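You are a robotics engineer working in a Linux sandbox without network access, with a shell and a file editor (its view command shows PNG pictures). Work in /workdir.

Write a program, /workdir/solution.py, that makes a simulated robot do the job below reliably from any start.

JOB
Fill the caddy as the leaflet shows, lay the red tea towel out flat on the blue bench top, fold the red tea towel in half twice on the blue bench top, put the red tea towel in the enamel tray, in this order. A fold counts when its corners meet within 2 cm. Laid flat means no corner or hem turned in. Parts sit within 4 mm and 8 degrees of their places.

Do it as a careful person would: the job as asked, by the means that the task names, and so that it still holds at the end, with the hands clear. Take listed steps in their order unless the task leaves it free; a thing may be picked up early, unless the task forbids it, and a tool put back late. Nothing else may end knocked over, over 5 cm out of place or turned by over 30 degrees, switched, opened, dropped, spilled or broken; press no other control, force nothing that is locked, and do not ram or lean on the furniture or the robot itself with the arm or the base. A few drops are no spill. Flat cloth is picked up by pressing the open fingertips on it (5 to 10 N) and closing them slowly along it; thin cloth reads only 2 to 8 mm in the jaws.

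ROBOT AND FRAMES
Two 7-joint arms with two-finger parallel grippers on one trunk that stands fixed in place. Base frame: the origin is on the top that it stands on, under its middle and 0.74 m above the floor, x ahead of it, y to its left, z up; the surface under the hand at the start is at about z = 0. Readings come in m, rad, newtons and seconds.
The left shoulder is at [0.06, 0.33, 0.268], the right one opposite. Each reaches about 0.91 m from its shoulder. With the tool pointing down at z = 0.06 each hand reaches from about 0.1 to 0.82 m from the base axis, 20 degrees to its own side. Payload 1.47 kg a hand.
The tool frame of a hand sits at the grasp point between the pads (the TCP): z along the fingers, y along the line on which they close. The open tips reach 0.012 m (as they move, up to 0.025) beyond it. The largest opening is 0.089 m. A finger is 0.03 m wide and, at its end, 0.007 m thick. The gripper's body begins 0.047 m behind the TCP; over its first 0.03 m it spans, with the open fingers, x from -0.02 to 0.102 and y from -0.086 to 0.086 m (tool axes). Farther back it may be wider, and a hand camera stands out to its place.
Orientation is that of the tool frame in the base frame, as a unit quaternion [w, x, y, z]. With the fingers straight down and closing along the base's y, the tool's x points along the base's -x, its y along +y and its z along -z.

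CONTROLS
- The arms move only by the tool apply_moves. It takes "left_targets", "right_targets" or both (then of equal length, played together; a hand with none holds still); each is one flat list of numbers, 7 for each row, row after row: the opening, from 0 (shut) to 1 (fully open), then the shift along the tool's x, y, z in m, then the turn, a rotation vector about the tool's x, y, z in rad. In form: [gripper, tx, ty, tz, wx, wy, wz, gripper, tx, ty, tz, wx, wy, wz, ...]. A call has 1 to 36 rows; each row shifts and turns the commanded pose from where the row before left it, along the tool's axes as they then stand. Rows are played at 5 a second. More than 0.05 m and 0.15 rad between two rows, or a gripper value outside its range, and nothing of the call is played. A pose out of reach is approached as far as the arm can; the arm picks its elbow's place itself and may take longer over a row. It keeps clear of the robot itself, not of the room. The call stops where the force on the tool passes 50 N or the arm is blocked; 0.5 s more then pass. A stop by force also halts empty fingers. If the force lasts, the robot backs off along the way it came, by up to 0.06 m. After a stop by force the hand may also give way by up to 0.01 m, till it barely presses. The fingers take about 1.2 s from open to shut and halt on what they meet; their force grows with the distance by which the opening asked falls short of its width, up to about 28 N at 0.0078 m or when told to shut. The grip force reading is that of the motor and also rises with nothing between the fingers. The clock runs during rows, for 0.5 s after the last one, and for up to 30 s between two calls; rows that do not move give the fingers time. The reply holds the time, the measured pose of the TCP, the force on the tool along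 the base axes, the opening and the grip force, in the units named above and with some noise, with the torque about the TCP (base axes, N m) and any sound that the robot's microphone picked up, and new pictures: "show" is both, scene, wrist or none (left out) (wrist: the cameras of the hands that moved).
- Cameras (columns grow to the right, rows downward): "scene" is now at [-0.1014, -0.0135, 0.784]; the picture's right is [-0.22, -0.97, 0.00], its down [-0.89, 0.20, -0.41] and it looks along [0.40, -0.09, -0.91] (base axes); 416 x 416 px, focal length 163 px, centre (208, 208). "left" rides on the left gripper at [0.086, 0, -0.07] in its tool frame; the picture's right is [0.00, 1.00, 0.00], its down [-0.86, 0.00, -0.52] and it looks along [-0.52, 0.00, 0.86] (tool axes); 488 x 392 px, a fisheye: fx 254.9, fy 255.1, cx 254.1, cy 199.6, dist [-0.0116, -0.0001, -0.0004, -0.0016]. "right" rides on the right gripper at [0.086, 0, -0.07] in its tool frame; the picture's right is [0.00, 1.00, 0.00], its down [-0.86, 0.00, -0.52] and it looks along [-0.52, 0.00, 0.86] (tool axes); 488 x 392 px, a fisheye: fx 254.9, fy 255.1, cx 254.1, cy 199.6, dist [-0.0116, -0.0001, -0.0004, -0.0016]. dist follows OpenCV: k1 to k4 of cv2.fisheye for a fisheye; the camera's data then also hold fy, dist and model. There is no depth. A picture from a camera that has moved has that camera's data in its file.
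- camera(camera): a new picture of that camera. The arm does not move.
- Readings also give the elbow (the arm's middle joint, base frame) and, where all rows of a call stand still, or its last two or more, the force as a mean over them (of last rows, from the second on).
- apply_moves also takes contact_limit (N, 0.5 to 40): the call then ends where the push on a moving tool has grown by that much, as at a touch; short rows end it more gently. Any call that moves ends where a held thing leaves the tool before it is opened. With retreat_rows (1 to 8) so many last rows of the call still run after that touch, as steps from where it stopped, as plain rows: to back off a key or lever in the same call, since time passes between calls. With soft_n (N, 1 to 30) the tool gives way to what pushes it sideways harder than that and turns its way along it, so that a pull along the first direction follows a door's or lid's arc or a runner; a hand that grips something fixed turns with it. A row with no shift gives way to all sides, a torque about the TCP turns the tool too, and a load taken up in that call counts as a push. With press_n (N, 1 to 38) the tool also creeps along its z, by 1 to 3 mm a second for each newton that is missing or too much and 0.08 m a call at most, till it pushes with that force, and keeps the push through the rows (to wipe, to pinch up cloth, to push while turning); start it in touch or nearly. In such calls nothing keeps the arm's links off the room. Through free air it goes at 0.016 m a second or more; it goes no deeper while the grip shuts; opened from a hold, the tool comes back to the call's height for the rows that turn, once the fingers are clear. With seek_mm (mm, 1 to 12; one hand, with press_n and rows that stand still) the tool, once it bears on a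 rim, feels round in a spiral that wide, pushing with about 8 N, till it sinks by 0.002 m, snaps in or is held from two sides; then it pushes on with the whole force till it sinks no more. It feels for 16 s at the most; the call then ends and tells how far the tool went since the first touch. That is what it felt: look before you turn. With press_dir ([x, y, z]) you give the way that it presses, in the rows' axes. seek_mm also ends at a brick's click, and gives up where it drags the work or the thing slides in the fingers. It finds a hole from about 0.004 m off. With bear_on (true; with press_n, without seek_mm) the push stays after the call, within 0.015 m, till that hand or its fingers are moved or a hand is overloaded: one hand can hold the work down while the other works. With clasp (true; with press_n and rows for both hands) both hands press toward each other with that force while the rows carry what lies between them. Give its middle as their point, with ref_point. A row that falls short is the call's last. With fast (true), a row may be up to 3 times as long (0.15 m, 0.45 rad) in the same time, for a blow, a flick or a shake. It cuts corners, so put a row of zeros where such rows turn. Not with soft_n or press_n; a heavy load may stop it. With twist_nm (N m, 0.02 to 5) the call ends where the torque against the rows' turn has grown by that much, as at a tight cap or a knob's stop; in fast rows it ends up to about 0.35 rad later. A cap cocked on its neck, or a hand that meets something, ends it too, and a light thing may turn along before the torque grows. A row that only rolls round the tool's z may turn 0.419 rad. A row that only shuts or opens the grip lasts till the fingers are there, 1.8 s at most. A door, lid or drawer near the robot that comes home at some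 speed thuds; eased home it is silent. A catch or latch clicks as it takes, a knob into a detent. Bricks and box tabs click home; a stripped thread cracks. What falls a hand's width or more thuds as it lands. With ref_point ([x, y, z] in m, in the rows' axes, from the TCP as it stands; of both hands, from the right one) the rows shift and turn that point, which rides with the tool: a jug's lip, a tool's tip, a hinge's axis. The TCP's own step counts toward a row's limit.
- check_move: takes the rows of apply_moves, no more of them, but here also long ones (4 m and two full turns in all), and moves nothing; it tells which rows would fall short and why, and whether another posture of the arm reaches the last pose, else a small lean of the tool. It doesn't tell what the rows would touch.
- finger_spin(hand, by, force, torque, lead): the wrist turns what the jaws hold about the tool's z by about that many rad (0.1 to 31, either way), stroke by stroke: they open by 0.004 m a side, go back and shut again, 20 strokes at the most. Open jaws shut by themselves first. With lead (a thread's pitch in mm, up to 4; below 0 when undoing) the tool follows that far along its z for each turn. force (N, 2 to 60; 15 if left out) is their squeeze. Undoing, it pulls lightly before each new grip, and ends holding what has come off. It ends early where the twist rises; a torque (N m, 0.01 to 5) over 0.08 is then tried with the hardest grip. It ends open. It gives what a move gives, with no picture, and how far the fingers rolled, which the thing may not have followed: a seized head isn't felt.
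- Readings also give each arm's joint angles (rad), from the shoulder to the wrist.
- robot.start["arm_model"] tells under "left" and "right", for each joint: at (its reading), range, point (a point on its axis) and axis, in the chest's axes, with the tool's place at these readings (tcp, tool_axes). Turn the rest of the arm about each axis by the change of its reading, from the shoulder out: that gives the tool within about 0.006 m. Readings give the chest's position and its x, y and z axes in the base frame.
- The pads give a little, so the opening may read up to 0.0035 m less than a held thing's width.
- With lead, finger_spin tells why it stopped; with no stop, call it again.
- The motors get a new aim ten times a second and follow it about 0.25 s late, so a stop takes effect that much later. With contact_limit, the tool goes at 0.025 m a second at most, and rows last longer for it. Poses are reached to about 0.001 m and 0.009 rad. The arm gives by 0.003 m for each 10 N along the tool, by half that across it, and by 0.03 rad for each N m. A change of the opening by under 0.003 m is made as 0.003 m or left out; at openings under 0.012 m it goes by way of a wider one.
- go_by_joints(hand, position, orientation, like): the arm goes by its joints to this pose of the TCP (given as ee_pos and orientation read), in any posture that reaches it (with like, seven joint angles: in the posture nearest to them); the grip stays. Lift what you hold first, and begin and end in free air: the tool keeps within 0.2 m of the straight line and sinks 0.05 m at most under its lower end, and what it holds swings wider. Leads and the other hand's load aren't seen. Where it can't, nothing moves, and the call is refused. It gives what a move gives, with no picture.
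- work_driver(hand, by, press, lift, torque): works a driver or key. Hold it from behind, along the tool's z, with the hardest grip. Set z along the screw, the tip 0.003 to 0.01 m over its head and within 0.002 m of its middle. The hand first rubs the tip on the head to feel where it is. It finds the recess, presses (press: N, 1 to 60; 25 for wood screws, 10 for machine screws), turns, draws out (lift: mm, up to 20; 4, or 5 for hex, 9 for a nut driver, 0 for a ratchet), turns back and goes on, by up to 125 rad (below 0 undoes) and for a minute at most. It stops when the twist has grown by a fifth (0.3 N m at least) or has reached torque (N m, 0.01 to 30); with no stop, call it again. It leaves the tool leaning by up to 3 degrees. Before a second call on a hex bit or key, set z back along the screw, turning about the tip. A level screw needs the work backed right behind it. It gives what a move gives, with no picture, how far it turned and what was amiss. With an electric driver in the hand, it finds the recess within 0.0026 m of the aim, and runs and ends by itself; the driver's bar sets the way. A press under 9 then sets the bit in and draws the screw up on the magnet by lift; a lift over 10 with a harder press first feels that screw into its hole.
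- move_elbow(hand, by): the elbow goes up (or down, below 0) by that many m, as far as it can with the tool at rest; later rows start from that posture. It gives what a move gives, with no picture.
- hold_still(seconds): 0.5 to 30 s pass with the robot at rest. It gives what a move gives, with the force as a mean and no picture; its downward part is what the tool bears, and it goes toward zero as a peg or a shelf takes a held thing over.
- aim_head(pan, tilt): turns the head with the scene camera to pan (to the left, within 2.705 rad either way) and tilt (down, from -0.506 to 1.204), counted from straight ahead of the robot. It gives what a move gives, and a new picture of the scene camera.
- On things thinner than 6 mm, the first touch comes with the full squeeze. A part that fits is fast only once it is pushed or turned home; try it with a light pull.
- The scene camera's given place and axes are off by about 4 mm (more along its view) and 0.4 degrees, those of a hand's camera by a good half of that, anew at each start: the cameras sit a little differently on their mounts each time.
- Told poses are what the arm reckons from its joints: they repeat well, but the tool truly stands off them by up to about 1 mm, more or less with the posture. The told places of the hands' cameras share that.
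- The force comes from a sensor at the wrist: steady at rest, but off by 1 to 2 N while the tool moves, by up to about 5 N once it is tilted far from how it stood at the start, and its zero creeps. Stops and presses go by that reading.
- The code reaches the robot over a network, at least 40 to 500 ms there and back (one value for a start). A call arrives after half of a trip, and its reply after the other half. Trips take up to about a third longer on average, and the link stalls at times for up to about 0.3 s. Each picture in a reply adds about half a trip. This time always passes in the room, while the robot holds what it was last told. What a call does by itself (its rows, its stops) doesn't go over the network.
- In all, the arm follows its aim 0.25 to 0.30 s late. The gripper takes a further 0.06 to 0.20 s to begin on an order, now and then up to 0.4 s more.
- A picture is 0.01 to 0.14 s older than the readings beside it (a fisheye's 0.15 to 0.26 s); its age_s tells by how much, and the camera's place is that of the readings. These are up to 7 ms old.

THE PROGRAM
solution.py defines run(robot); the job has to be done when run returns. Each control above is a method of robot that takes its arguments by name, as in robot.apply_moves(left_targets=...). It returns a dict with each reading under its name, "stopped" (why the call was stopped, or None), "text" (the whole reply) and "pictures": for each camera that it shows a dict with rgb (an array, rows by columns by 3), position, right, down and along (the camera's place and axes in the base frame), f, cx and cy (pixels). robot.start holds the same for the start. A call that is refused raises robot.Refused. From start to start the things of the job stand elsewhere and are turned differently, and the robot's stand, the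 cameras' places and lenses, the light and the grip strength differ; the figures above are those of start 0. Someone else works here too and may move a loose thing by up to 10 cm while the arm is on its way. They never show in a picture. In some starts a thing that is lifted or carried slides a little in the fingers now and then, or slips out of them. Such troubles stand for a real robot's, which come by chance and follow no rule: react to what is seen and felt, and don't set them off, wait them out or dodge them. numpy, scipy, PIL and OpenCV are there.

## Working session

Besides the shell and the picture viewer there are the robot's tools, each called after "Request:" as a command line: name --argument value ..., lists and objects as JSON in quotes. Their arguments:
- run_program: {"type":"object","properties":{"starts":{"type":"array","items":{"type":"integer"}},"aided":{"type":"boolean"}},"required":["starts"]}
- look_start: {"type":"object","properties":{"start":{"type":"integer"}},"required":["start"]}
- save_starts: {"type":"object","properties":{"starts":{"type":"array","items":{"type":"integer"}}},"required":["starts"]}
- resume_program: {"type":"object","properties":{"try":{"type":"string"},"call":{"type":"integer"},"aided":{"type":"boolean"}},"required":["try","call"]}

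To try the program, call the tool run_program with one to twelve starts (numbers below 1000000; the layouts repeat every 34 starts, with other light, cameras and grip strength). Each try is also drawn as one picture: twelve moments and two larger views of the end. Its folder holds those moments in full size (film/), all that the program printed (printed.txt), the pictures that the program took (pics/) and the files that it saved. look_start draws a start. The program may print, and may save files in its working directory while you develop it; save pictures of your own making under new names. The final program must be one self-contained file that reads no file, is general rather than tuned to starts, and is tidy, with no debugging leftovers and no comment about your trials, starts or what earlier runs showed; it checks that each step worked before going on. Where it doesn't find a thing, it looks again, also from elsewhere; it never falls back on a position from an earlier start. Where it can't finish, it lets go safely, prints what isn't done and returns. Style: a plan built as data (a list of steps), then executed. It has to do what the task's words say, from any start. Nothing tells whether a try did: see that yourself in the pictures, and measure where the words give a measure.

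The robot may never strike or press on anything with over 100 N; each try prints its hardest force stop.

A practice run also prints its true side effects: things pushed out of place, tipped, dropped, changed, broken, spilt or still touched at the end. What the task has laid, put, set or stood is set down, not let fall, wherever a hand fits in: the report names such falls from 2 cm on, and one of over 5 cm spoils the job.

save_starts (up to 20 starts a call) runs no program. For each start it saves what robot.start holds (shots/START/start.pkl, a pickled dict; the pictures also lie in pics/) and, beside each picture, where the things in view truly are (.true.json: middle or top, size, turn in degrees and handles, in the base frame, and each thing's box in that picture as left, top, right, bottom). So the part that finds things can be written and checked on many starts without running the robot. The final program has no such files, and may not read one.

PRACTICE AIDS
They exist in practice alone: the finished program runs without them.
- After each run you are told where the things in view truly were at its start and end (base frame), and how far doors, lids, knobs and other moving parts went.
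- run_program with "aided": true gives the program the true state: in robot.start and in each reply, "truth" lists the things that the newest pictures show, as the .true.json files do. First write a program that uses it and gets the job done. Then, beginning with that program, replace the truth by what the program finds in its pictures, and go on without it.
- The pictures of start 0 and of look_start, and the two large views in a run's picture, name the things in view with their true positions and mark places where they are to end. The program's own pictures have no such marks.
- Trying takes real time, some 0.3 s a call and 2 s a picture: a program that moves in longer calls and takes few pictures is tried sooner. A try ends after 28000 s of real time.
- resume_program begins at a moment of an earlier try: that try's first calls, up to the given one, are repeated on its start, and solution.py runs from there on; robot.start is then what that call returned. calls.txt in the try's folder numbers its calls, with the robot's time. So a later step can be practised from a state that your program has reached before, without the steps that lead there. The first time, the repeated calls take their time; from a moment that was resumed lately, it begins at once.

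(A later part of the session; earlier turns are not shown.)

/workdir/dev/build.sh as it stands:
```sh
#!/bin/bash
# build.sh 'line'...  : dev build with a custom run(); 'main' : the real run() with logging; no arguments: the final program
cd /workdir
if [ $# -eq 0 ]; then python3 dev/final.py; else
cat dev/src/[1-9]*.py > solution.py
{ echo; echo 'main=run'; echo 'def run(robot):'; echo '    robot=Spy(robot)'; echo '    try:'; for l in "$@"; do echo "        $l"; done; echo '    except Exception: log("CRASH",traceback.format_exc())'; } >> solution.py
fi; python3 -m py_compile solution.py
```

```bash
cd /workdir && cat dev/src/45_fold.py; cat dev/final.py; cat dev/ends.py
```

```text
# ---------------------------------------------------------------- working the towel

CAMERA = vec(0.086, 0, -0.07)       # where a hand's camera rides, in the tool frame
PARKED = Pose(vec(0.33, 0.5, 0.2), down(0))
INWARD = {LEFT: rad(-90), RIGHT: rad(90)}
SCOOPING = {LEFT: (24, 25), RIGHT: (31, 0)}     # lean and tilt; the left hand reaches the bench's edge only so
STRIP_SIZE = vec(0.155, 0.457)
SPREAD = dict(width=0.085, force=5, step=0.011)     # open fingertips slide folded layers as one
FLAT, FOLDED_ONCE, FOLDED_TWICE = ((0.22, 0.3), (0.42, 0.55)), ((0.145, 0.43), (0.185, 0.5)), ((0.145, 0.21), (0.205, 0.26))


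def by_tip(tip, axes, width=None):
    """The pose that puts the middle between the fingertips at a point."""
    return Pose(tip - tip_reach(width or 0) * axes[:, 2], axes, width)


def by_finger(tip, axes, width, side):
    """The pose that puts the lowest corner of the finger on one side level with a point."""
    dip = 0.015 * abs(axes[2, 0]) * axes[:, 2]
    return by_tip(tip - dip - axes[:, 1] * np.sign(axes[:2, 1] @ side) * max(width, 0.004) / 2, axes, width)


class Folding:
    """Lays the towel flat, folds it and puts it in the tray. It is always measured with the right hand's camera."""

    def __init__(self, rig, filling):
        self.rig, self.filling = rig, filling
        self.tray = self.edge = self.cloth = self.overhanging = None

    # -- looking

    def park(self):
        if length(self.rig.pose(LEFT).point - PARKED.point) > 0.01:
            self.rig.travel(LEFT, PARKED)

    def look(self, point, height, yaw=0.0):
        """A view from a height with a point in its middle, and the left hand out of the way."""
        self.park()
        self.lift(RIGHT, vec(max(point[0], 0.42), point[1], 0.2))
        self.rig.travel(RIGHT, Pose(vec(point + 0.26 * height * ray(yaw), height) - down(yaw) @ CAMERA, down(yaw)))
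        return self.rig.look(RIGHT)

    def lift(self, hand, point):
        """Take a low right hand to a point, rising only there: close to its base, its elbow would go too far back."""
        here = self.rig.pose(hand)
        if hand == RIGHT and here.point[2] < 0.11:
            self.rig.move({hand: [Pose(vec(point[:2], z), here.axes) for z in (0.09, point[2])]})

    def see_tray(self):
        self.tray = find_tray([self.look(vec(0.38, 0.05), 0.4, rad(90))])
        self.tray = find_tray([self.look(self.tray.centre, 0.3, rad(90))])
        log("TRAY", error_tray(self.tray))

    def see(self, centre, height=0.38, yaw=0.0):
        """Measure the towel, from further places while a part of it is out of sight."""
        views = [self.look(centre, height, yaw)]
        self.cloth = Cloth(views)
        for side in (1, -1):
            if not self.cloth.whole:
                views.append(self.look(vec(0.4, centre[1] + 0.1 * side), 0.38, side * rad(90)))
                self.cloth = Cloth(views)
        note(self.cloth)
        return self.cloth

    def obstacles(self):
        """The tray's walls and the things at the caddy's end of the bench, as balls."""
        walls = [at_height(at_height(self.tray.sides().reshape(-1, 2), z), radius) for z, radius in ((0.01, 0), (TRAY_TOP - TRAY_LIP, TRAY_LIP))]
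        return np.vstack([self.filling.obstacles(), *walls])

    def berth(self, wish, margin):
        """The box nearest to a wished one that keeps a margin from all other things, or as much of it as can be."""
        balls = self.obstacles()
        things = np.vstack([balls[balls[:, 2] < 0.02], *(vec(arm.base, 0, 0.055) for arm in self.rig.arms.values())])
        shifts = grid(np.arange(-0.02, 0.001, 0.004), np.arange(-0.06, 0.061, 0.001)).reshape(-1, 2)
        rooms = (wish.outside(things[:, :2] - shifts[:, None]) - things[:, 3]).min(1)
        best = np.argmax(4 * np.minimum(rooms, margin) - np.linalg.norm(shifts, axis=1))
        log("BERTH", wish.centre + shifts[best], "room %.3f" % rooms[best])
        return wish._replace(centre=wish.centre + shifts[best])

    # -- what the hands do

    def fingertips(self, paths, width=0.0):
        """Paths of (point, yaw) as poses just over the cloth; a hand leans over its fingers' flat side to reach far."""
        poses = {}
        for hand, path in paths.items():
            home, side = self.rig.arms[hand].base - path[0][0], across(ray(path[0][1]))
            lean = np.clip((length(home) - 0.68) / 0.15, 0, 0.35)
            poses[hand] = [self.aside(by_tip(vec(point, 0.008), down(yaw, lean, side * np.sign(side @ home)), width))[0]
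                           for point, yaw in path]
        return poses

    def aside(self, *poses):
        """Poses of a hand, moved along the bench as little as it takes to be clear of the other things."""
        balls = self.obstacles()
        for shift in sorted(np.arange(-0.024, 0.025, 0.003), key=abs):
            moved = [pose._replace(point=pose.point + (0, shift, 0)) for pose in poses]
            if all(clearance(pose, balls) > 0.005 for pose in moved):
                if abs(shift) > 0.001: log("ASIDE %.3f" % shift, poses[0].point)
                return moved
        raise NoRoom("there is no room for a hand at the towel")

    def come_down(self, paths):
        """Bring hands from above to the starts of their paths, with the arms posed to follow these."""
        for hand in sorted(paths, reverse=True):
            first, last = paths[hand][0], paths[hand][-1]
            way = [Pose(vec(first.point[:2], 0.12), first.axes), *paths[hand], raised(last, 0.03)]
            self.lift(hand, way[0].point)
            self.rig.travel(hand, way[0], self.rig.arms[hand].best_swing(way))
        self.rig.move({hand: [raised(path[0], 0.04)] for hand, path in paths.items()}, step=0.03)
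        if self.rig.move({hand: [raised(path[0], 0.004)] for hand, path in paths.items()}, step=0.005, contact_limit=8):
            raise Failed("something is in the way of a hand")
        self.rig.move({hand: path[:1] for hand, path in paths.items()})
        return paths

    def draw(self, paths, force=5.5, step=0.006):
        """Press the fingertips on the cloth and draw it along; the force is on top of what they read in the air."""
        force += np.clip(max(self.rig.read(hand, "ft_force")[2] for hand in paths), 0, 3)
        self.rig.move({hand: path[1:] for hand, path in paths.items()}, step=step, turn=0.06, rest=5, press_n=force)
        self.rig.rise(paths, 0.06)

    def slide(self, boxes, holds, width=0.0, **options):
        """Draw the whole towel from box to box; holds gives each hand's (point, yaw) in the box's frame."""
        paths = {hand: [(box.at(point), box.angle + yaw) for box in boxes] for hand, (point, yaw) in holds.items()}
        self.draw(self.come_down(self.fingertips(paths, width)), **options)

    def holding(self, hand, ahead, point, lean, tilt=0):
        """Tool axes for an edge across the way ahead. The hand's top leans that way by some degrees, as far as
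        the arm's reach allows, and tilts outward along the edge."""
        yaw = heading(ahead) + INWARD[hand]
        limits = (vec(0.235, 0.735) - length(point - 0.37 * rad(tilt) * ray(yaw) - self.rig.arms[hand].base)) / 0.3
        return leaning(np.clip(rad(lean), *limits), ahead) @ down(yaw, -rad(tilt))

    def scoop(self, points, ahead, depth):
        """Pass a finger of each hand under an edge that hangs over the bench's, turn it up and shut the jaws."""
        rig, paths = self.rig, {}
        for hand, point in points.items():
            inmost, (lean, tilt) = max(0.007 - depth, self.edge + 0.005 - point[0]), SCOOPING[hand]
            holding = partial(self.holding, hand, ahead, point - depth * ahead, tilt=tilt)
            low = max(0.005 - 0.088 * abs(holding(lean)[2, 1]), -0.034)     # the other finger stays over the cloth
            way = [(0.012, 0.03, lean - 8), (0.01, -0.012, lean - 3), (0.002, low, lean), (inmost + 0.008, low, lean),
                   (inmost + 0.002, 0.7 * low, lean), (inmost, 0.35 * low, lean), (inmost - 0.002, 0.001, lean), (-depth, 0.007, lean)]
            widths = [0.088] * len(way) + [*np.linspace(0.085, 0.014, 9), 0, 0]
            way += [(-depth, 0.007, angle) for angle in np.linspace(lean, lean - 5, 11)]
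            paths[hand] = self.aside(*(by_finger(vec(point + out * ahead, z), holding(angle), width, ahead)
                                       for (out, z, angle), width in zip(way, widths)))
            rig.travel(hand, Pose(vec(point - 0.04 * ahead, 0.13), self.holding(hand, ahead, point, 0, tilt)))
        rig.move({hand: path[:4] for hand, path in paths.items()}, step=0.02)
        if rig.move({hand: path[4:8] for hand, path in paths.items()}, step=0.003, contact_limit=12):
            self.edge += 0.003
            rig.shift(points, vec(0.01 * ahead, 0.01))
            raise Failed("a finger has met the bench's edge")
        rig.play({hand: path[8:] for hand, path in paths.items()})
        self.check_grip(points)

    def check_grip(self, hands):
        log("GRIP", [self.rig.read(hand, "gripper_width") for hand in hands])
        if not all(map(self.rig.holds, hands)):
            raise Failed("the towel is not in the jaws")

    def station(self, hand, ahead, point, *stance):
        return self.aside(by_tip(vec(point, stance[0]), self.holding(hand, ahead, point, *stance[1:]), 0.0))[0]

    def carry(self, ahead, ways, step=0.02):
        """Take held edges through stations, and feel that they are still held."""
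        self.rig.move({hand: [self.station(hand, ahead, *station) for station in way] for hand, way in ways.items()},
                      step=step, turn=0.1)
        self.check_grip(ways)

    def unhand(self, hands, outward, width):
        """Open the jaws slowly, following the edge as it drops, and lift the hands off."""
        poses = {hand: self.rig.pose(hand) for hand in hands}
        self.rig.play({hand: [Pose(pose.point + vec(outward * w / 4, 0), pose.axes, w)
                              for w in (0, 0, *np.linspace(0.013, width, 4), width)] for hand, pose in poses.items()})
        self.rig.rise(hands, poses[RIGHT].point[2] + 0.04, step=0.014)

    def check_size(self, bounds, trouble):
        """Fail unless the sides of the towel's box, the shorter one first, are within bounds."""
        size = np.sort(self.cloth.box.size)
        if (size < bounds[0]).any() or (size > bounds[1]).any():
            raise Failed(f"{trouble}: it covers {size[0]:.3f} by {size[1]:.3f} m")

    # -- laying it flat

    def open_flap(self, flap):
        """Draw a turned-in corner out, across the nearer side first, while the other hand pins the cloth behind it."""
        rig, box, (depth, corner, outward) = self.rig, self.cloth.opened(), flap
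        local = turned(outward, -box.angle)
        insets = np.array([(0.045, 0.008), (0.02, 0.012)])[:, ::1 if abs(local[1]) > abs(local[0]) else -1]
        way = [corner - (2 * depth - 0.031) * outward, *(corner - turned(insets * np.sign(local), box.angle))]
        hand, other = (LEFT, RIGHT) if outward[1] > 0 else (RIGHT, LEFT)
        pin = box.nearest(corner - max(0.39, 2 * depth + 0.15) * outward, inset=0.04)
        home = rig.arms[other].base - pin
        pin += max(0, length(home) - 0.74) * unit(home)
        yaw = heading(across(outward) * np.sign(-outward[1]))
        log("FLAP depth %.3f" % depth, way[0], outward)
        paths = self.come_down(self.fingertips({hand: [(point, yaw) for point in way], other: [(pin, yaw)]}))
        rig.shift([other], 0, rest=4, press_n=8, bear_on=True)
        self.draw({hand: paths[hand]}, force=4.5, step=0.012)
        rig.rise([other], 0.08)

    def turn_out_hem(self, hand):
        """Push a leaning finger against the hem on a hand's side, in case it is turned in, and lift it over."""
        rig, box, other = self.rig, self.cloth.box, RIGHT if hand == LEFT else LEFT
        outward = -ray(box.angle + INWARD[hand])
        hem, axes = self.cloth.hem(box.at((-0.11, 0)), outward, 0.03), down(box.angle, rad(35), -outward)
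        way = [(-0.055, 0.012), (-0.055, 0.0035), (0.004, 0.004), (0.009, 0.02), (0.014, 0.038), (0.035, 0.045)]
        path = self.aside(*(by_finger(vec(hem + out * outward, z), axes, 0.088, -outward) for out, z in way))
        self.come_down({hand: path, **self.fingertips({other: [(hem - 0.37 * outward, box.angle)]})})
        rig.shift([other], 0, rest=4, press_n=8, bear_on=True)
        rig.move({hand: path[1:]}, step=0.004)
        rig.rise(HANDS, 0.09)

    def square_up(self, goal):
        """Draw two corners to their places: those of a side that falls short, or else the one farthest off and its opposite."""
        now, inward = self.cloth.corners, goal.corners(0.03) - goal.corners()
        sides = {pair: length(now[pair[0]] - now[pair[1]]) for pair in ((FAR_LEFT, FAR_RIGHT), (NEAR_LEFT, NEAR_RIGHT))}
        pair = min(sides, key=sides.get)
        if sides[pair] > TOWEL_SIZE[1] - 0.04:
            pair = (NEAR_LEFT, FAR_RIGHT) if np.linalg.norm(now - goal.corners(), axis=1).argmax() % 2 else (FAR_LEFT, NEAR_RIGHT)
        log("SQUARE", pair)
        paths = {hand: [(points[corner] + inward[corner], goal.angle + INWARD[hand]) for points in (now, goal.corners())]
                 for hand, corner in zip(HANDS, pair)}
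        self.draw(self.come_down(self.fingertips(paths)))

    def lay_flat(self):
        """Slide the towel to a free place, open its turned-in corners and draw it square."""
        self.see_tray()
        y = self.tray.centre[1] - 0.22
        self.edge = self.edge or find_bench_edge([self.look(vec(0.53, y), 0.25, rad(90))], y)
        log("EDGE %.4f" % self.edge)
        goal = self.berth(Box(vec(self.edge - 0.186, self.tray.centre[1] - 0.35), 0.0, TOWEL_SIZE), 0.012)
        squared, hands = False, cycle(HANDS)
        for attempt in range(14):
            cloth = self.see(goal.centre)
            self.check_size(FLAT, "the towel cannot be opened")
            box = cloth.opened()
            flaps = [flap for flap in map(cloth.flap, (NEAR_RIGHT, NEAR_LEFT, FAR_RIGHT, FAR_LEFT))
                     if flap.depth > (0.026 if squared else 0.045)]
            errors = np.linalg.norm(cloth.corners - goal.corners(), axis=1)
            log("FLAPS", np.array([cloth.flap(k).depth for k in range(4)]), errors, "dent %.4f" % -cloth.box.outside(cloth.outline).min())
            narrow, squared = squared and attempt > 4 and cloth.box.size[1] < TOWEL_SIZE[1], False
            if np.linalg.norm(box.corners() - goal.corners(), axis=1).max() > (0.05 if attempt else 0.008):
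                self.slide([box, goal], {LEFT: ((-0.105, 0.11), rad(-25)), RIGHT: ((0.105, -0.165), rad(-25))})
            elif flaps:
                for flap in flaps:
                    self.open_flap(flap)
            elif narrow:
                with suppress(NoRoom):
                    self.turn_out_hem(next(hands))
            elif errors.max() > 0.011:
                self.square_up(goal)
                squared = True
            else:
                return
        raise Failed("the towel does not lie flat")

    # -- folding it

    def far_corners(self):
        """Where the flat towel's far corners are; over the bench's edge they droop, so go by the near ones."""
        return {hand: vec(self.cloth.corner(near)[0] + 0.312, self.cloth.corner(far)[1])
                for hand, near, far in ((LEFT, NEAR_LEFT, FAR_LEFT), (RIGHT, NEAR_RIGHT, FAR_RIGHT))}

    def bring_hem_to_edge(self):
        """Draw the flat towel by its leading corners till its far hem hangs a little over the bench's edge."""
        for _ in range(4):
            far = self.far_corners()
            short = {hand: self.edge + 0.017 - far[hand][0] for hand in HANDS}
            log("SHORT", np.round([1000 * v for v in short.values()]))
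            if all(-0.005 < way < 0.004 for way in short.values()):
                return
            paths = {hand: [(far[hand] + (out - (0.05 if way > -0.003 else 0.26), 0) + 0.03 * ray(INWARD[hand]), INWARD[hand])
                            for out in (0, way + 0.002 * np.sign(way))] for hand, way in short.items()}
            self.draw(self.come_down(self.fingertips(paths)))
            self.see(vec(self.edge - 0.14, self.cloth.box.centre[1]))
        raise Failed("the towel's hem does not hang over the bench's edge")

    def fold_lengthwise(self):
        """Scoop up the two far corners and carry them over to the near ones, with the hem taut between the hands."""
        self.bring_hem_to_edge()
        box, far = self.cloth.box, self.far_corners()
        near = {LEFT: self.cloth.corner(NEAR_LEFT), RIGHT: self.cloth.corner(NEAR_RIGHT)}
        ahead, left = ray(box.angle), across(ray(box.angle))
        inset = {LEFT: -0.033 * left, RIGHT: 0.024 * left}
        held = {LEFT: 0.033 * ahead + 0.005 * left, RIGHT: 0.033 * ahead - 0.003 * left}       # the cloth that unrolls from the jaws
        tilt = {LEFT: 22, RIGHT: 18}

        def arc(hands, *stations):
            ends = {hand: np.array([far[hand] - 0.021 * ahead, near[hand] + held[hand]]) + inset[hand] for hand in hands}
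            self.carry(ahead, {hand: [((1 - share, share) @ ends[hand], z, lean,
                                       np.interp(share, (0, 0.24), (SCOOPING[hand][1], tilt[hand])))
                                      for share, z, lean in stations] for hand in hands})

        self.scoop({hand: far[hand] + inset[hand] for hand in HANDS}, ahead, 0.021)
        peek('scooped')
        try:
            arc(HANDS, (0.01, 0.022, 20), (0.07, 0.044, 15), (0.24, 0.08, 8), (0.47, 0.118, 0), (0.58, 0.122, 0), (0.77, 0.093, -3))
        except Failed:
            if any(map(self.rig.holds, HANDS)):
                arc(list(filter(self.rig.holds, HANDS)), (0.45, 0.09, 0), (0.2, 0.06, 0), (0.08, 0.025, 0))
            raise
        for hand in HANDS:
            corner = corner_below(self.rig.look(hand), near[hand], -ahead - 0.6 * unit(inset[hand]))
            dragged = corner - near[hand]       # what the shutting jaws have drawn in, they hold in excess
            near[hand] = (corner if length(dragged) > 0.012 else near[hand]) + 2 * np.clip(dragged @ ahead - 0.007, 0, 0.007) * ahead
        arc(HANDS, (0.9, 0.056, -8), (0.975, 0.03, -12), (1, 0.016, -12))
        peek('landed')
        self.unhand(HANDS, -ahead, 0.05)
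        self.see(box.centre - 0.03 * ahead)
        self.check_size(FOLDED_ONCE, "the towel is not folded in half")

    def hang_over_edge(self):
        """Slide the folded towel till its far end hangs over the bench's edge as wished; that end droops, so go by the other."""
        goal = self.overhanging
        for slack in (0.004, 0.004, 0.006, 0.008):
            box = self.see(goal.centre, 0.32, rad(90)).box
            out = self.cloth.end(-1)[0] - (goal.centre[0] - goal.size[0] / 2)
            log("OUT %.3f" % out, "far %.3f" % (self.cloth.end(1)[0] - self.edge), "%.1f" % np.degrees(box.angle))
            if abs(out) < slack and abs(box.angle) < rad(8):
                return
            if self.tray.outside(self.cloth.outline).min() < 0:
                break
            self.slide([box, Box(box.centre - (out + 0.002 * np.sign(out), 0), 0.0, box.size)],
                       {RIGHT: ((box.size[0] / 2 - 0.12, 0), INWARD[RIGHT])}, **SPREAD)
        raise Failed("the towel's end does not hang over the bench's edge")

    def turn_strip(self):
        """Turn the folded strip a quarter turn, so that one end hangs a little over the bench's far edge."""
        box = self.cloth.box
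        start = vec(self.edge - 0.262, box.centre[1])
        end = vec(self.edge + 0.026 - STRIP_SIZE[1] / 2, min(self.tray.centre[1] - 0.22, -0.14))
        self.overhanging = Box(end, 0.0, STRIP_SIZE[::-1])
        way = [self.berth(Box(start + (end - start) * share, rad(angle), STRIP_SIZE), 0.012)
               for angle, share in ((10, 0), (20, 0), (45, (0.1, 0.1)), (70, (0.6, 0.55)))]
        self.slide([box, *way, Box(end, rad(90), STRIP_SIZE)],
                   {LEFT: ((0, 0.15), INWARD[LEFT]), RIGHT: ((0, -0.15), INWARD[RIGHT])}, **SPREAD)
        self.hang_over_edge()

    def fold_across(self):
        """Scoop up the end that hangs over the edge, draw the strip out and carry that end over to the other one.

        The hand leans well forward as it rises, or the corner that it does not hold would stay turned back.
        """
        box, corners = self.cloth.box, self.cloth.corners
        ahead, left = ray(box.angle), across(ray(box.angle))

        def arc(corner, *stations):
            self.carry(ahead, {RIGHT: [(corner + out * ahead + (0.052 + aside) * left, z, lean) for out, aside, z, lean in stations]})

        self.check_size(FOLDED_ONCE, "the first fold has not held")
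        far = self.cloth.hem(self.cloth.end(-1) + 0.4 * ahead, -left, 0.05) + 0.051 * ahead
        self.scoop({RIGHT: far + 0.052 * left}, ahead, 0.024)
        pull = 0.718 - far[0]
        arc(far, (-0.015, 0, 0.023, 20), (0.022, 0, 0.035, -10), (pull, 0, 0.06, -55))
        near = corners[NEAR_RIGHT] + (pull + 0.045) * ahead - 0.015 * left
        arc(near, (0.31, 0, 0.13, -55), (0.22, 0.025, 0.15, -45), (0.145, 0.035, 0.11, -32))
        near = corner_below(self.rig.look(RIGHT), near, -ahead - left)
        arc(near, (0.075, 0.03, 0.052, -25), (0.04, 0.007, 0.025, -20), (0.027, -0.007, 0.016, -20), (0.022, -0.007, 0.016, -20))
        self.unhand([RIGHT], -ahead, 0.05)
        self.see(near + 0.115 * ahead + 0.08 * left, 0.28, rad(90))
        self.check_size(FOLDED_TWICE, "the towel is not folded twice")

    # -- into the tray

    def turn_stack(self):
        """Turn the folded towel half round, so that its four hems hang a little over the bench's far edge."""
        box = self.cloth.box
        middle = vec(self.edge - 0.19, min(self.tray.centre[1] - 0.28, -0.19))
        size = vec(length(self.cloth.end(1) - self.cloth.end(-1)), box.size[1])
        self.overhanging = Box(vec(self.edge + 0.026 - size[0] / 2, middle[1]), 0.0, size)
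        way = [Box(centre, angle, size) for centre, angle in (
            (middle, box.angle), (middle, rad(90)), (middle, rad(180)), (self.overhanging.centre + (0.005, 0), rad(180)))]
        self.slide([box, *way], {RIGHT: ((0, 0), rad(-90))}, **SPREAD)
        self.hang_over_edge()

    def put_in_tray(self):
        """Scoop up all four hems, lift the towel and lay it out along the tray's floor."""
        box = self.cloth.box
        self.check_size(FOLDED_TWICE, "the second fold has not held")
        self.see_tray()
        ahead, side = ray(box.angle), box.size[1] / 2 - 0.07
        start = self.cloth.end(1) + side * across(ahead)
        self.scoop({RIGHT: start}, ahead, 0.035)
        self.carry(ahead, {RIGHT: [(start - back * ahead, z, lean) for back, z, lean in (
            (0.032, 0.03, 30), (0.055, 0.11, 15), (0.12, 0.2, 0), (0.19, 0.26, 0))]})
        self.carry(ray(self.tray.angle), {RIGHT: [(self.tray.at((x, side)), z, lean) for x, z, lean in (
            (-0.13, 0.26, 0), (-0.115, 0.205, 0), (-0.055, 0.163, 5), (0.022, 0.097, 15), (0.065, 0.045, 25), (0.078, 0.022, 25))]}, step=0.016)
        self.unhand([RIGHT], ray(self.tray.angle), 0.04)
        self.see(self.tray.centre, 0.3, rad(90))
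        log("RIM %.4f" % self.tray.outside(self.cloth.outline).max())
        self.check_size(FOLDED_TWICE, "the towel has not stayed folded")
        if self.tray.outside(self.cloth.outline).max() > 0.005:
            raise Failed("the towel hangs over the tray's rim")
# builds the final program: the sources without the statements that serve development only
import glob,re,ast
files=sorted(glob.glob('/workdir/dev/src/[1-8]*.py'))+['/workdir/dev/src/90_main.py']
text=''.join(open(f).read() for f in files)
DEV=re.compile(r'^\s*(log\(|note\(|peek\(|TAG\[0\] =|RIG\[0\] =|(if|for) [^#]*: log\()')
out=[l for l in text.split('\n') if not DEV.match(l)]
text='\n'.join(out)
tree=ast.parse(text)
names={n.id for n in ast.walk(tree) if isinstance(n,ast.Name)}
assert not names&{'log','note','peek','TAG','RIG','TRUTH','error_tray','traceback'},names&{'log','note','peek','TAG','RIG','TRUTH','error_tray','traceback'}
assert 'truth' not in text and 'open(' not in text.replace('opened(','').replace('_open(','')
open('/workdir/solution.py','w').write(text)
# unused names
defs=[n.name for n in ast.walk(tree) if isinstance(n,(ast.FunctionDef,ast.ClassDef))]
defs+=[t.id for n in tree.body if isinstance(n,ast.Assign) for x in n.targets for t in ast.walk(x) if isinstance(t,ast.Name)]
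defs+=[a.asname or a.name for n in tree.body if isinstance(n,(ast.Import,ast.ImportFrom)) for a in n.names]
for d in sorted(set(defs)):
    if not d.startswith('__') and len(re.findall(r'\b%s\b'%re.escape(d),text))<2: print('unused',d)
print(len(out),'lines; longest',max(map(len,out)),'; over 120:',sum(len(l)>120 for l in out))
# the last hand picture of each start of a run
import sys,glob,cv2,numpy as np
ims=[]
for d in sorted(glob.glob('/workdir/runs/%s_start*'%sys.argv[1])):
    f=sorted(glob.glob(d+'/pics/*right.png'))[int(sys.argv[2]) if len(sys.argv)>2 else -1]; im=cv2.imread(f)[50:290,84:424].copy()
    cv2.putText(im,d.split('start')[-1],(4,16),0,0.55,(0,255,0),2); ims.append(im)
while len(ims)%4: ims.append(ims[0]*0)
cv2.imwrite('/tmp/o.png',np.vstack([np.hstack(ims[i:i+4]) for i in range(0,len(ims),4)]))
```

```bash
cd /workdir && python3 dev/ends.py 113 && dev/build.sh 'dev_toppling(robot)' && ls runs | grep '^113'
```

```text
113_start412
113_start413
113_start414
113_start415
113_start419
113_start422
113_start426
113_start428
113_start431
113_start435
113_start438
113_start441
```

View /tmp/o.png

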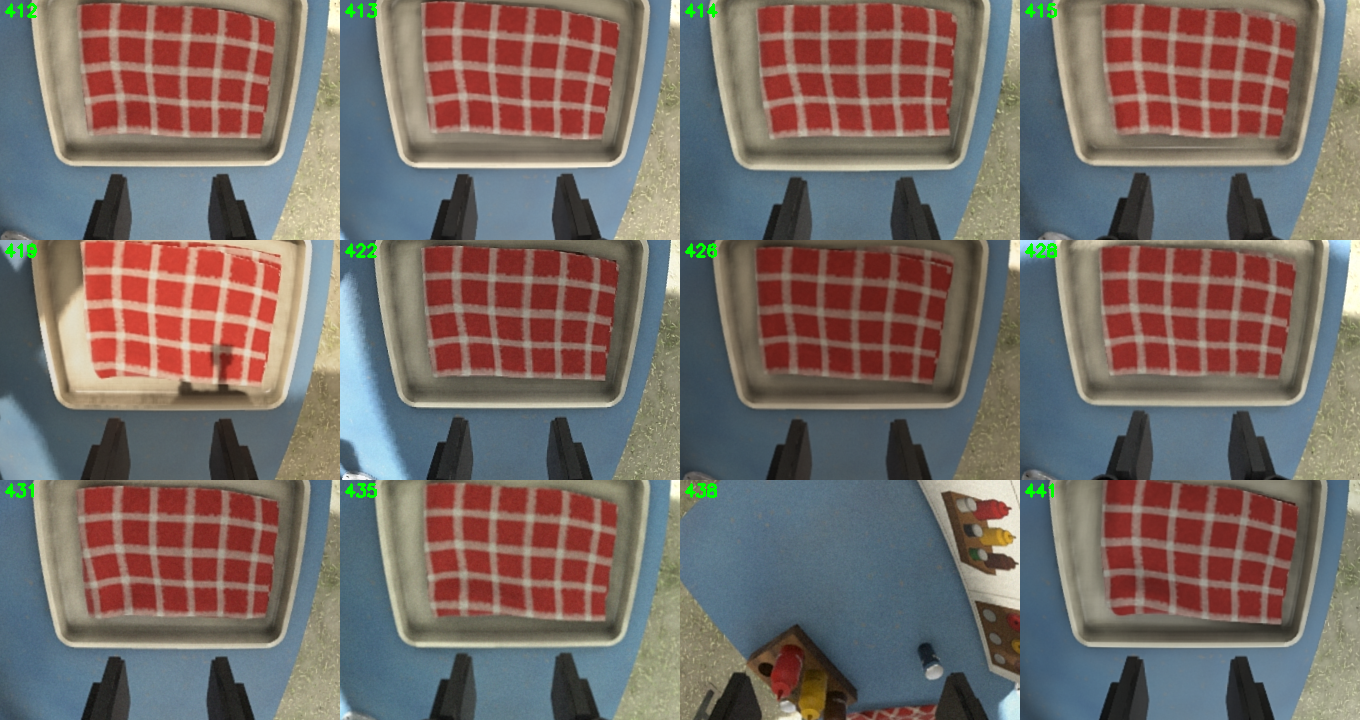

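Request:
run_program --starts '[438,419,442,443,444,445,446,447,448,449,450,451]' --aided true

```text
start 438: the program ran to its end; ended at 746 s after 329 calls; force stops 0; side effects: none; picture: runs/114_start438/film.png
truly, at the start (base frame, m): sauce caddy middle [0.513, -0.635, 0.017], turned 94.0 degrees; tomato sauce bottle middle [0.349, -0.543, 0.065], turned -131.0 degrees; mustard bottle middle [0.249, -0.613, 0.065], turned 166.0 degrees; relish bottle middle [0.284, -0.691, 0.065], turned -81.0 degrees; salt pot middle [0.432, -0.825, 0.035], turned 125.0 degrees; pepper pot middle [0.366, -0.624, 0.035], turned -82.0 degrees; herb pot middle [0.382, -0.702, 0.035], turned 155.0 degrees; red tea towel middle [0.377, -0.287, 0.003], its own corners [[0.45, -0.245, 0.002], [0.192, -0.085, 0.004], [0.365, -0.313, 0.002], [0.558, -0.49, 0.004]], 72% lying open; blue bench top top [0.24, -0.3, 0.0], turned 90.0 degrees; towel tray top [0.395, 0.045, 0.004], turned 90.0 degrees; leaflet middle [0.087, -0.652, 0.133], turned 91.0 degrees; enamel tray middle [0.395, 0.045, 0.015], turned 90.0 degrees
truly, at the end (base frame, m): sauce caddy middle [0.513, -0.635, 0.017], turned 94.0 degrees; mustard bottle middle [0.484, -0.637, 0.073], turned 170.0 degrees; relish bottle middle [0.478, -0.575, 0.073], turned -76.0 degrees; pepper pot middle [0.544, -0.632, 0.043], turned -77.0 degrees; herb pot middle [0.542, -0.569, 0.043], turned -155.0 degrees; red tea towel middle [0.403, 0.044, 0.008], its own corners [[0.512, 0.116, 0.007], [0.515, 0.118, 0.005], [0.51, 0.119, 0.009], [0.513, 0.115, 0.008]], 27% lying open; blue bench top top [0.24, -0.3, 0.0], turned 90.0 degrees; towel tray top [0.395, 0.045, 0.004], turned 90.0 degrees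; enamel tray middle [0.395, 0.045, 0.015], turned 90.0 degrees
The caddy is filled, and the towel lies folded in the tray.

start 419: the program ran to its end; ended at 673 s after 329 calls; force stops 0; side effects: none; picture: runs/114_start419/film.png
truly, at the start (base frame, m): sauce caddy middle [0.511, -0.638, 0.017], turned 93.0 degrees; tomato sauce bottle middle [0.344, -0.475, 0.065], turned 144.0 degrees; mustard bottle middle [0.334, -0.633, 0.065], turned -9.0 degrees; relish bottle middle [0.301, -0.559, 0.065], turned -144.0 degrees; salt pot middle [0.391, -0.752, 0.035], turned -5.0 degrees; pepper pot middle [0.327, -0.784, 0.035], turned -114.0 degrees; herb pot middle [0.394, -0.572, 0.035], turned -89.0 degrees; red tea towel middle [0.364, -0.24, 0.003], its own corners [[0.436, -0.199, 0.002], [0.18, -0.036, 0.004], [0.352, -0.265, 0.002], [0.543, -0.443, 0.004]], 72% lying open; blue bench top top [0.24, -0.25, 0.0], turned 90.0 degrees; towel tray top [0.395, 0.095, 0.004], turned 90.0 degrees; leaflet middle [0.08, -0.7, 0.133], turned 93.0 degrees; enamel tray middle [0.395, 0.095, 0.015], turned 90.0 degrees
truly, at the end (base frame, m): sauce caddy middle [0.514, -0.635, 0.017], turned 93.0 degrees; relish bottle middle [0.479, -0.574, 0.073], turned -131.0 degrees; herb pot middle [0.544, -0.569, 0.043], turned 74.0 degrees; red tea towel middle [0.403, 0.1, 0.009], its own corners [[0.514, 0.174, 0.007], [0.513, 0.18, 0.005], [0.51, 0.173, 0.009], [0.512, 0.168, 0.009]], 27% lying open; blue bench top top [0.24, -0.25, 0.0], turned 90.0 degrees; towel tray top [0.395, 0.095, 0.004], turned 90.0 degrees; enamel tray middle [0.395, 0.095, 0.015], turned 90.0 degrees
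The caddy is filled, and the towel lies folded in the tray.

start 442: the program ran to its end; ended at 673 s after 328 calls; force stops 0; side effects: none; picture: runs/114_start442/film.png
truly, at the start (base frame, m): sauce caddy middle [0.497, -0.673, 0.017], turned 100.0 degrees; tomato sauce bottle middle [0.262, -0.492, 0.065], turned 70.0 degrees; mustard bottle middle [0.37, -0.643, 0.065], turned 105.0 degrees; relish bottle middle [0.398, -0.833, 0.065], turned -137.0 degrees; salt pot middle [0.256, -0.585, 0.035], turned 15.0 degrees; pepper pot middle [0.349, -0.561, 0.035], turned -8.0 degrees; herb pot middle [0.273, -0.718, 0.035], turned 79.0 degrees; red tea towel middle [0.312, -0.293, 0.003], its own corners [[0.386, -0.255, 0.002], [0.136, -0.082, 0.004], [0.299, -0.318, 0.002], [0.483, -0.503, 0.004]], 72% lying open; blue bench top top [0.24, -0.3, 0.0], turned 90.0 degrees; towel tray top [0.395, 0.045, 0.004], turned 90.0 degrees; leaflet middle [0.045, -0.658, 0.133], turned 81.0 degrees; enamel tray middle [0.395, 0.045, 0.015], turned 90.0 degrees
truly, at the end (base frame, m): sauce caddy middle [0.497, -0.673, 0.017], turned 100.0 degrees; relish bottle middle [0.457, -0.617, 0.073], turned -142.0 degrees; herb pot middle [0.516, -0.606, 0.043], turned 74.0 degrees; red tea towel middle [0.4, 0.047, 0.008], its own corners [[0.513, 0.114, 0.006], [0.509, 0.117, 0.005], [0.512, 0.114, 0.009], [0.515, 0.116, 0.007]], 27% lying open; blue bench top top [0.24, -0.3, 0.0], turned 90.0 degrees; towel tray top [0.395, 0.045, 0.004], turned 90.0 degrees; enamel tray middle [0.395, 0.045, 0.015], turned 90.0 degrees
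The caddy is filled, and the towel lies folded in the tray.

start 443: the program ran to its end; ended at 704 s after 311 calls; force stops 0; side effects: none; picture: runs/114_start443/film.png
truly, at the start (base frame, m): sauce caddy middle [0.516, -0.576, 0.017], turned 94.0 degrees; tomato sauce bottle middle [0.208, -0.483, 0.065], turned 100.0 degrees; mustard bottle middle [0.343, -0.675, 0.065], turned 5.0 degrees; relish bottle middle [0.303, -0.774, 0.065], turned 31.0 degrees; salt pot middle [0.482, -0.786, 0.035], turned 90.0 degrees; pepper pot middle [0.314, -0.477, 0.035], turned -26.0 degrees; herb pot middle [0.197, -0.575, 0.035], turned -124.0 degrees; red tea towel middle [0.416, -0.248, 0.003], its own corners [[0.489, -0.208, 0.002], [0.234, -0.043, 0.004], [0.405, -0.273, 0.002], [0.593, -0.454, 0.004]], 72% lying open; blue bench top top [0.24, -0.25, 0.0], turned 90.0 degrees; towel tray top [0.395, 0.095, 0.004], turned 90.0 degrees; leaflet middle [0.037, -0.64, 0.133], turned 94.0 degrees; enamel tray middle [0.395, 0.095, 0.015], turned 90.0 degrees
truly, at the end (base frame, m): sauce caddy middle [0.516, -0.576, 0.017], turned 94.0 degrees; relish bottle middle [0.481, -0.516, 0.073], turned 35.0 degrees; herb pot middle [0.543, -0.51, 0.043], turned -119.0 degrees; red tea towel middle [0.395, 0.096, 0.009], its own corners [[0.503, 0.164, 0.006], [0.5, 0.167, 0.005], [0.508, 0.172, 0.008], [0.51, 0.17, 0.007]], 27% lying open; blue bench top top [0.24, -0.25, 0.0], turned 90.0 degrees; towel tray top [0.395, 0.095, 0.004], turned 90.0 degrees; enamel tray middle [0.395, 0.095, 0.015], turned 90.0 degrees
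The caddy is filled, and the towel lies folded in the tray.

start 444: the program ran to its end; ended at 679 s after 334 calls; force stops 0; side effects: none; picture: runs/114_start444/film.png
truly, at the start (base frame, m): sauce caddy middle [0.481, -0.634, 0.017], turned 99.0 degrees; tomato sauce bottle middle [0.223, -0.537, 0.065], turned 164.0 degrees; mustard bottle middle [0.32, -0.835, 0.065], turned 127.0 degrees; relish bottle middle [0.25, -0.711, 0.065], turned 68.0 degrees; salt pot middle [0.521, -0.788, 0.035], turned -81.0 degrees; pepper pot middle [0.414, -0.846, 0.035], turned 29.0 degrees; herb pot middle [0.307, -0.634, 0.035], turned -90.0 degrees; red tea towel middle [0.318, -0.291, 0.003], its own corners [[0.39, -0.25, 0.002], [0.133, -0.088, 0.004], [0.307, -0.316, 0.002], [0.498, -0.494, 0.004]], 72% lying open; blue bench top top [0.24, -0.3, 0.0], turned 90.0 degrees; towel tray top [0.395, 0.045, 0.004], turned 90.0 degrees; leaflet middle [0.069, -0.622, 0.133], turned 87.0 degrees; enamel tray middle [0.395, 0.045, 0.015], turned 90.0 degrees
truly, at the end (base frame, m): sauce caddy middle [0.481, -0.631, 0.017], turned 97.0 degrees; mustard bottle middle [0.45, -0.634, 0.073], turned -178.0 degrees; relish bottle middle [0.443, -0.572, 0.073], turned 59.0 degrees; pepper pot middle [0.511, -0.627, 0.043], turned -24.0 degrees; herb pot middle [0.503, -0.567, 0.043], turned -94.0 degrees; red tea towel middle [0.405, 0.044, 0.008], its own corners [[0.514, 0.116, 0.007], [0.513, 0.121, 0.005], [0.51, 0.12, 0.01], [0.515, 0.117, 0.008]], 27% lying open; blue bench top top [0.24, -0.3, 0.0], turned 90.0 degrees; towel tray top [0.395, 0.045, 0.004], turned 90.0 degrees; enamel tray middle [0.395, 0.045, 0.015], turned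 90.0 degrees
The caddy is filled, and the towel lies folded in the tray.

start 445: the program ran to its end; ended at 639 s after 289 calls; force stops 0; side effects: none; picture: runs/114_start445/film.png
truly, at the start (base frame, m): sauce caddy middle [0.506, -0.653, 0.017], turned 86.0 degrees; tomato sauce bottle middle [0.224, -0.671, 0.065], turned -95.0 degrees; mustard bottle middle [0.308, -0.792, 0.065], turned -123.0 degrees; relish bottle middle [0.15, -0.44, 0.065], turned -43.0 degrees; salt pot middle [0.212, -0.778, 0.035], turned -10.0 degrees; pepper pot middle [0.39, -0.646, 0.035], turned -39.0 degrees; herb pot middle [0.352, -0.578, 0.035], turned -52.0 degrees; red tea towel middle [0.331, -0.295, 0.003], its own corners [[0.404, -0.256, 0.002], [0.152, -0.087, 0.004], [0.318, -0.319, 0.002], [0.505, -0.503, 0.004]], 72% lying open; blue bench top top [0.24, -0.3, 0.0], turned 90.0 degrees; towel tray top [0.395, 0.045, 0.004], turned 90.0 degrees; leaflet middle [0.017, -0.722, 0.133], turned 94.0 degrees; enamel tray middle [0.395, 0.045, 0.015], turned 90.0 degrees
truly, at the end (base frame, m): sauce caddy middle [0.506, -0.653, 0.017], turned 86.0 degrees; mustard bottle middle [0.476, -0.652, 0.073], turned -127.0 degrees; relish bottle middle [0.482, -0.588, 0.073], turned -63.0 degrees; herb pot middle [0.543, -0.593, 0.043], turned -86.0 degrees; red tea towel middle [0.411, 0.047, 0.008], its own corners [[0.525, 0.114, 0.007], [0.522, 0.118, 0.005], [0.522, 0.116, 0.01], [0.527, 0.115, 0.008]], 27% lying open; blue bench top top [0.24, -0.3, 0.0], turned 90.0 degrees; towel tray top [0.395, 0.045, 0.004], turned 90.0 degrees; enamel tray middle [0.395, 0.045, 0.015], turned 90.0 degrees
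The caddy is filled, and the towel lies folded in the tray.

start 446: the program ran to its end; ended at 579 s after 282 calls; force stops 0; side effects: none; picture: runs/114_start446/film.png
truly, at the start (base frame, m): sauce caddy middle [0.49, -0.675, 0.017], turned 83.0 degrees; tomato sauce bottle middle [0.267, -0.471, 0.065], turned -164.0 degrees; mustard bottle middle [0.291, -0.551, 0.065], turned 171.0 degrees; relish bottle middle [0.268, -0.711, 0.065], turned 119.0 degrees; salt pot middle [0.263, -0.634, 0.035], turned 145.0 degrees; pepper pot middle [0.365, -0.527, 0.035], turned -10.0 degrees; herb pot middle [0.315, -0.822, 0.035], turned -14.0 degrees; red tea towel middle [0.401, -0.303, 0.003], its own corners [[0.476, -0.266, 0.002], [0.228, -0.09, 0.004], [0.388, -0.327, 0.002], [0.569, -0.516, 0.004]], 72% lying open; blue bench top top [0.24, -0.3, 0.0], turned 90.0 degrees; towel tray top [0.395, 0.045, 0.004], turned 90.0 degrees; enamel tray middle [0.395, 0.045, 0.015], turned 90.0 degrees; leaflet middle [0.038, -0.659, 0.133], turned 95.0 degrees
truly, at the end (base frame, m): sauce caddy middle [0.49, -0.675, 0.017], turned 83.0 degrees; relish bottle middle [0.468, -0.61, 0.073], turned 112.0 degrees; herb pot middle [0.53, -0.615, 0.043], turned -20.0 degrees; red tea towel middle [0.409, 0.048, 0.008], its own corners [[0.523, 0.12, 0.006], [0.518, 0.125, 0.005], [0.519, 0.116, 0.01], [0.519, 0.116, 0.008]], 27% lying open; blue bench top top [0.24, -0.3, 0.0], turned 90.0 degrees; towel tray top [0.395, 0.045, 0.004], turned 90.0 degrees; enamel tray middle [0.395, 0.045, 0.015], turned 90.0 degrees
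The caddy is filled, and the towel lies folded in the tray.

start 447: the program ran to its end; ended at 669 s after 307 calls; force stops 0; side effects: none; picture: runs/114_start447/film.png
truly, at the start (base frame, m): sauce caddy middle [0.489, -0.702, 0.017], turned 72.0 degrees; tomato sauce bottle middle [0.545, -0.511, 0.065], turned 68.0 degrees; mustard bottle middle [0.377, -0.495, 0.065], turned -7.0 degrees; relish bottle middle [0.251, -0.675, 0.065], turned 42.0 degrees; salt pot middle [0.307, -0.471, 0.035], turned 157.0 degrees; pepper pot middle [0.173, -0.419, 0.035], turned -152.0 degrees; herb pot middle [0.357, -0.771, 0.035], turned 91.0 degrees; red tea towel middle [0.373, -0.258, 0.003], its own corners [[0.445, -0.219, 0.002], [0.19, -0.055, 0.004], [0.361, -0.283, 0.002], [0.551, -0.463, 0.004]], 72% lying open; blue bench top top [0.24, -0.25, 0.0], turned 90.0 degrees; towel tray top [0.395, 0.095, 0.004], turned 90.0 degrees; leaflet middle [0.064, -0.679, 0.133], turned 81.0 degrees; enamel tray middle [0.395, 0.095, 0.015], turned 90.0 degrees
truly, at the end (base frame, m): red tea towel middle [0.404, 0.097, 0.009], its own corners [[0.52, 0.154, 0.007], [0.518, 0.151, 0.005], [0.52, 0.163, 0.01], [0.522, 0.161, 0.008]], 27% lying open; blue bench top top [0.24, -0.25, 0.0], turned 90.0 degrees; towel tray top [0.395, 0.095, 0.004], turned 90.0 degrees; enamel tray middle [0.395, 0.095, 0.015], turned 90.0 degrees
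The caddy is filled, and the towel lies folded in the tray.

start 448: the program ran to its end; ended at 622 s after 321 calls; force stops 0; side effects: none; picture: runs/114_start448/film.png
truly, at the start (base frame, m): sauce caddy middle [0.489, -0.563, 0.017], turned 93.0 degrees; tomato sauce bottle middle [0.322, -0.533, 0.065], turned 14.0 degrees; mustard bottle middle [0.385, -0.569, 0.065], turned 88.0 degrees; relish bottle middle [0.344, -0.417, 0.065], turned -19.0 degrees; salt pot middle [0.267, -0.712, 0.035], turned -92.0 degrees; pepper pot middle [0.355, -0.724, 0.035], turned 61.0 degrees; red tea towel middle [0.398, -0.201, 0.003], its own corners [[0.471, -0.161, 0.002], [0.216, 0.004, 0.004], [0.387, -0.227, 0.002], [0.575, -0.407, 0.003]], 72% lying open; blue bench top top [0.24, -0.2, 0.0], turned 90.0 degrees; towel tray top [0.395, 0.145, 0.004], turned 90.0 degrees; leaflet middle [0.113, -0.644, 0.133], turned 85.0 degrees; enamel tray middle [0.395, 0.145, 0.015], turned 90.0 degrees
truly, at the end (base frame, m): sauce caddy middle [0.489, -0.563, 0.017], turned 93.0 degrees; red tea towel middle [0.403, 0.147, 0.009], its own corners [[0.516, 0.212, 0.006], [0.512, 0.216, 0.005], [0.514, 0.219, 0.009], [0.516, 0.217, 0.008]], 27% lying open; blue bench top top [0.24, -0.2, 0.0], turned 90.0 degrees; towel tray top [0.395, 0.145, 0.004], turned 90.0 degrees; enamel tray middle [0.395, 0.145, 0.015], turned 90.0 degrees
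The caddy is filled, and the towel lies folded in the tray.

start 449: the program ran to its end; ended at 886 s after 241 calls; force stops 0; side effects: none; picture: runs/114_start449/film.png
truly, at the start (base frame, m): sauce caddy middle [0.444, -0.643, 0.017], turned 94.0 degrees; tomato sauce bottle middle [0.12, -0.469, 0.065], turned 68.0 degrees; mustard bottle middle [0.255, -0.62, 0.065], turned 156.0 degrees; relish bottle middle [0.319, -0.547, 0.065], turned -94.0 degrees; salt pot middle [0.245, -0.727, 0.035], turned -84.0 degrees; pepper pot middle [0.35, -0.807, 0.035], turned -82.0 degrees; herb pot middle [0.281, -0.791, 0.035], turned -73.0 degrees; red tea towel middle [0.333, -0.303, 0.003], its own corners [[0.404, -0.261, 0.002], [0.143, -0.106, 0.004], [0.321, -0.329, 0.002], [0.518, -0.502, 0.004]], 72% lying open; blue bench top top [0.19, -0.3, 0.0], turned 90.0 degrees; towel tray top [0.345, 0.045, 0.004], turned 90.0 degrees; leaflet middle [0.001, -0.74, 0.133], turned 83.0 degrees; enamel tray middle [0.345, 0.045, 0.015], turned 90.0 degrees
truly, at the end (base frame, m): sauce caddy middle [0.445, -0.643, 0.017], turned 94.0 degrees; tomato sauce bottle middle [0.12, -0.469, 0.065], turned 68.0 degrees; mustard bottle middle [0.247, -0.685, 0.021], turned -126.0 degrees; relish bottle middle [0.41, -0.583, 0.073], turned -93.0 degrees; salt pot middle [0.243, -0.729, 0.035], turned -82.0 degrees; pepper pot middle [0.261, -0.543, 0.035], turned -129.0 degrees; herb pot middle [0.281, -0.791, 0.035], turned -73.0 degrees; red tea towel middle [0.333, -0.303, 0.003], its own corners [[0.404, -0.261, 0.002], [0.143, -0.106, 0.004], [0.321, -0.329, 0.002], [0.518, -0.502, 0.004]], 72% lying open; blue bench top top [0.19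, -0.3, 0.0], turned 90.0 degrees; towel tray top [0.345, 0.045, 0.004], turned 90.0 degrees; leaflet middle [0.001, -0.74, 0.133], turned 83.0 degrees
Stopped: something is in the way of the mustard bottle. Not done: put the mustard bottle in the caddy; put the tomato sauce bottle in the caddy; put the herb pot in the caddy; put the pepper pot in the caddy; put the salt pot in the caddy; lay the towel out flat; fold the towel in half; turn the folded towel to the bench's edge; fold the towel in half again; turn the towel's hems to the bench's edge; put the towel in the tray.

start 450: the program ran to its end; ended at 716 s after 342 calls; force stops 0; side effects: none; picture: runs/114_start450/film.png
truly, at the start (base frame, m): sauce caddy middle [0.496, -0.597, 0.017], turned 80.0 degrees; tomato sauce bottle middle [0.313, -0.524, 0.065], turned 45.0 degrees; mustard bottle middle [0.506, -0.748, 0.065], turned 3.0 degrees; relish bottle middle [0.317, -0.663, 0.065], turned -166.0 degrees; salt pot middle [0.327, -0.446, 0.035], turned 15.0 degrees; pepper pot middle [0.317, -0.784, 0.035], turned 1.0 degrees; herb pot middle [0.346, -0.59, 0.035], turned 75.0 degrees; red tea towel middle [0.395, -0.237, 0.003], its own corners [[0.467, -0.195, 0.002], [0.21, -0.035, 0.004], [0.384, -0.262, 0.002], [0.575, -0.44, 0.004]], 72% lying open; blue bench top top [0.24, -0.25, 0.0], turned 90.0 degrees; towel tray top [0.395, 0.095, 0.004], turned 90.0 degrees; leaflet middle [0.025, -0.635, 0.133], turned 94.0 degrees; enamel tray middle [0.395, 0.095, 0.015], turned 90.0 degrees
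truly, at the end (base frame, m): sauce caddy middle [0.498, -0.598, 0.017], turned 75.0 degrees; mustard bottle middle [0.468, -0.591, 0.073], turned 13.0 degrees; relish bottle middle [0.483, -0.53, 0.073], turned -167.0 degrees; herb pot middle [0.545, -0.545, 0.043], turned 30.0 degrees; red tea towel middle [0.406, 0.096, 0.008], its own corners [[0.523, 0.159, 0.007], [0.519, 0.161, 0.005], [0.519, 0.161, 0.01], [0.521, 0.161, 0.008]], 26% lying open; blue bench top top [0.24, -0.25, 0.0], turned 90.0 degrees; towel tray top [0.395, 0.095, 0.004], turned 90.0 degrees; enamel tray middle [0.395, 0.095, 0.015], turned 90.0 degrees
The caddy is filled, and the towel lies folded in the tray.

start 451: the program ran to its end; ended at 391 s after 166 calls; force stops 0; side effects: none; picture: runs/114_start451/film.png
truly, at the start (base frame, m): sauce caddy middle [0.518, -0.706, 0.017], turned 90.0 degrees; tomato sauce bottle middle [0.241, -0.764, 0.065], turned 98.0 degrees; mustard bottle middle [0.301, -0.841, 0.065], turned 71.0 degrees; relish bottle middle [0.266, -0.614, 0.065], turned 148.0 degrees; salt pot middle [0.469, -0.566, 0.035], turned -85.0 degrees; pepper pot middle [0.272, -0.547, 0.035], turned 138.0 degrees; herb pot middle [0.313, -0.483, 0.035], turned 79.0 degrees; red tea towel middle [0.403, -0.296, 0.003], its own corners [[0.475, -0.258, 0.002], [0.227, -0.085, 0.004], [0.389, -0.321, 0.002], [0.574, -0.506, 0.004]], 72% lying open; blue bench top top [0.24, -0.3, 0.0], turned 90.0 degrees; towel tray top [0.395, 0.045, 0.004], turned 90.0 degrees; enamel tray middle [0.395, 0.045, 0.015], turned 90.0 degrees; leaflet middle [0.067, -0.619, 0.133], turned 90.0 degrees
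truly, at the end (base frame, m): sauce caddy middle [0.518, -0.706, 0.017], turned 90.0 degrees; tomato sauce bottle middle [0.241, -0.764, 0.065], turned 98.0 degrees; mustard bottle middle [0.301, -0.841, 0.065], turned 71.0 degrees; relish bottle middle [0.193, -0.553, 0.021], turned -167.0 degrees; salt pot middle [0.469, -0.566, 0.035], turned -85.0 degrees; pepper pot middle [0.384, -0.484, 0.035], turned 83.0 degrees; herb pot middle [0.313, -0.483, 0.035], turned 79.0 degrees; red tea towel middle [0.403, -0.296, 0.003], its own corners [[0.475, -0.258, 0.002], [0.227, -0.085, 0.004], [0.389, -0.321, 0.002], [0.574, -0.506, 0.004]], 72% lying open; blue bench top top [0.24, -0.3, 0.0], turned 90.0 degrees; towel tray top [0.395, 0.045, 0.004], turned 90.0 degrees; leaflet middle [0.067, -0.619, 0.133], turned 90.0 degrees
Stopped: there is no room for the hand at the relish bottle. Not done: put the relish bottle in the caddy; put the mustard bottle in the caddy; put the tomato sauce bottle in the caddy; put the herb pot in the caddy; put the pepper pot in the caddy; put the salt pot in the caddy; lay the towel out flat; fold the towel in half; turn the folded towel to the bench's edge; fold the towel in half again; turn the towel's hems to the bench's edge; put the towel in the tray.
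```

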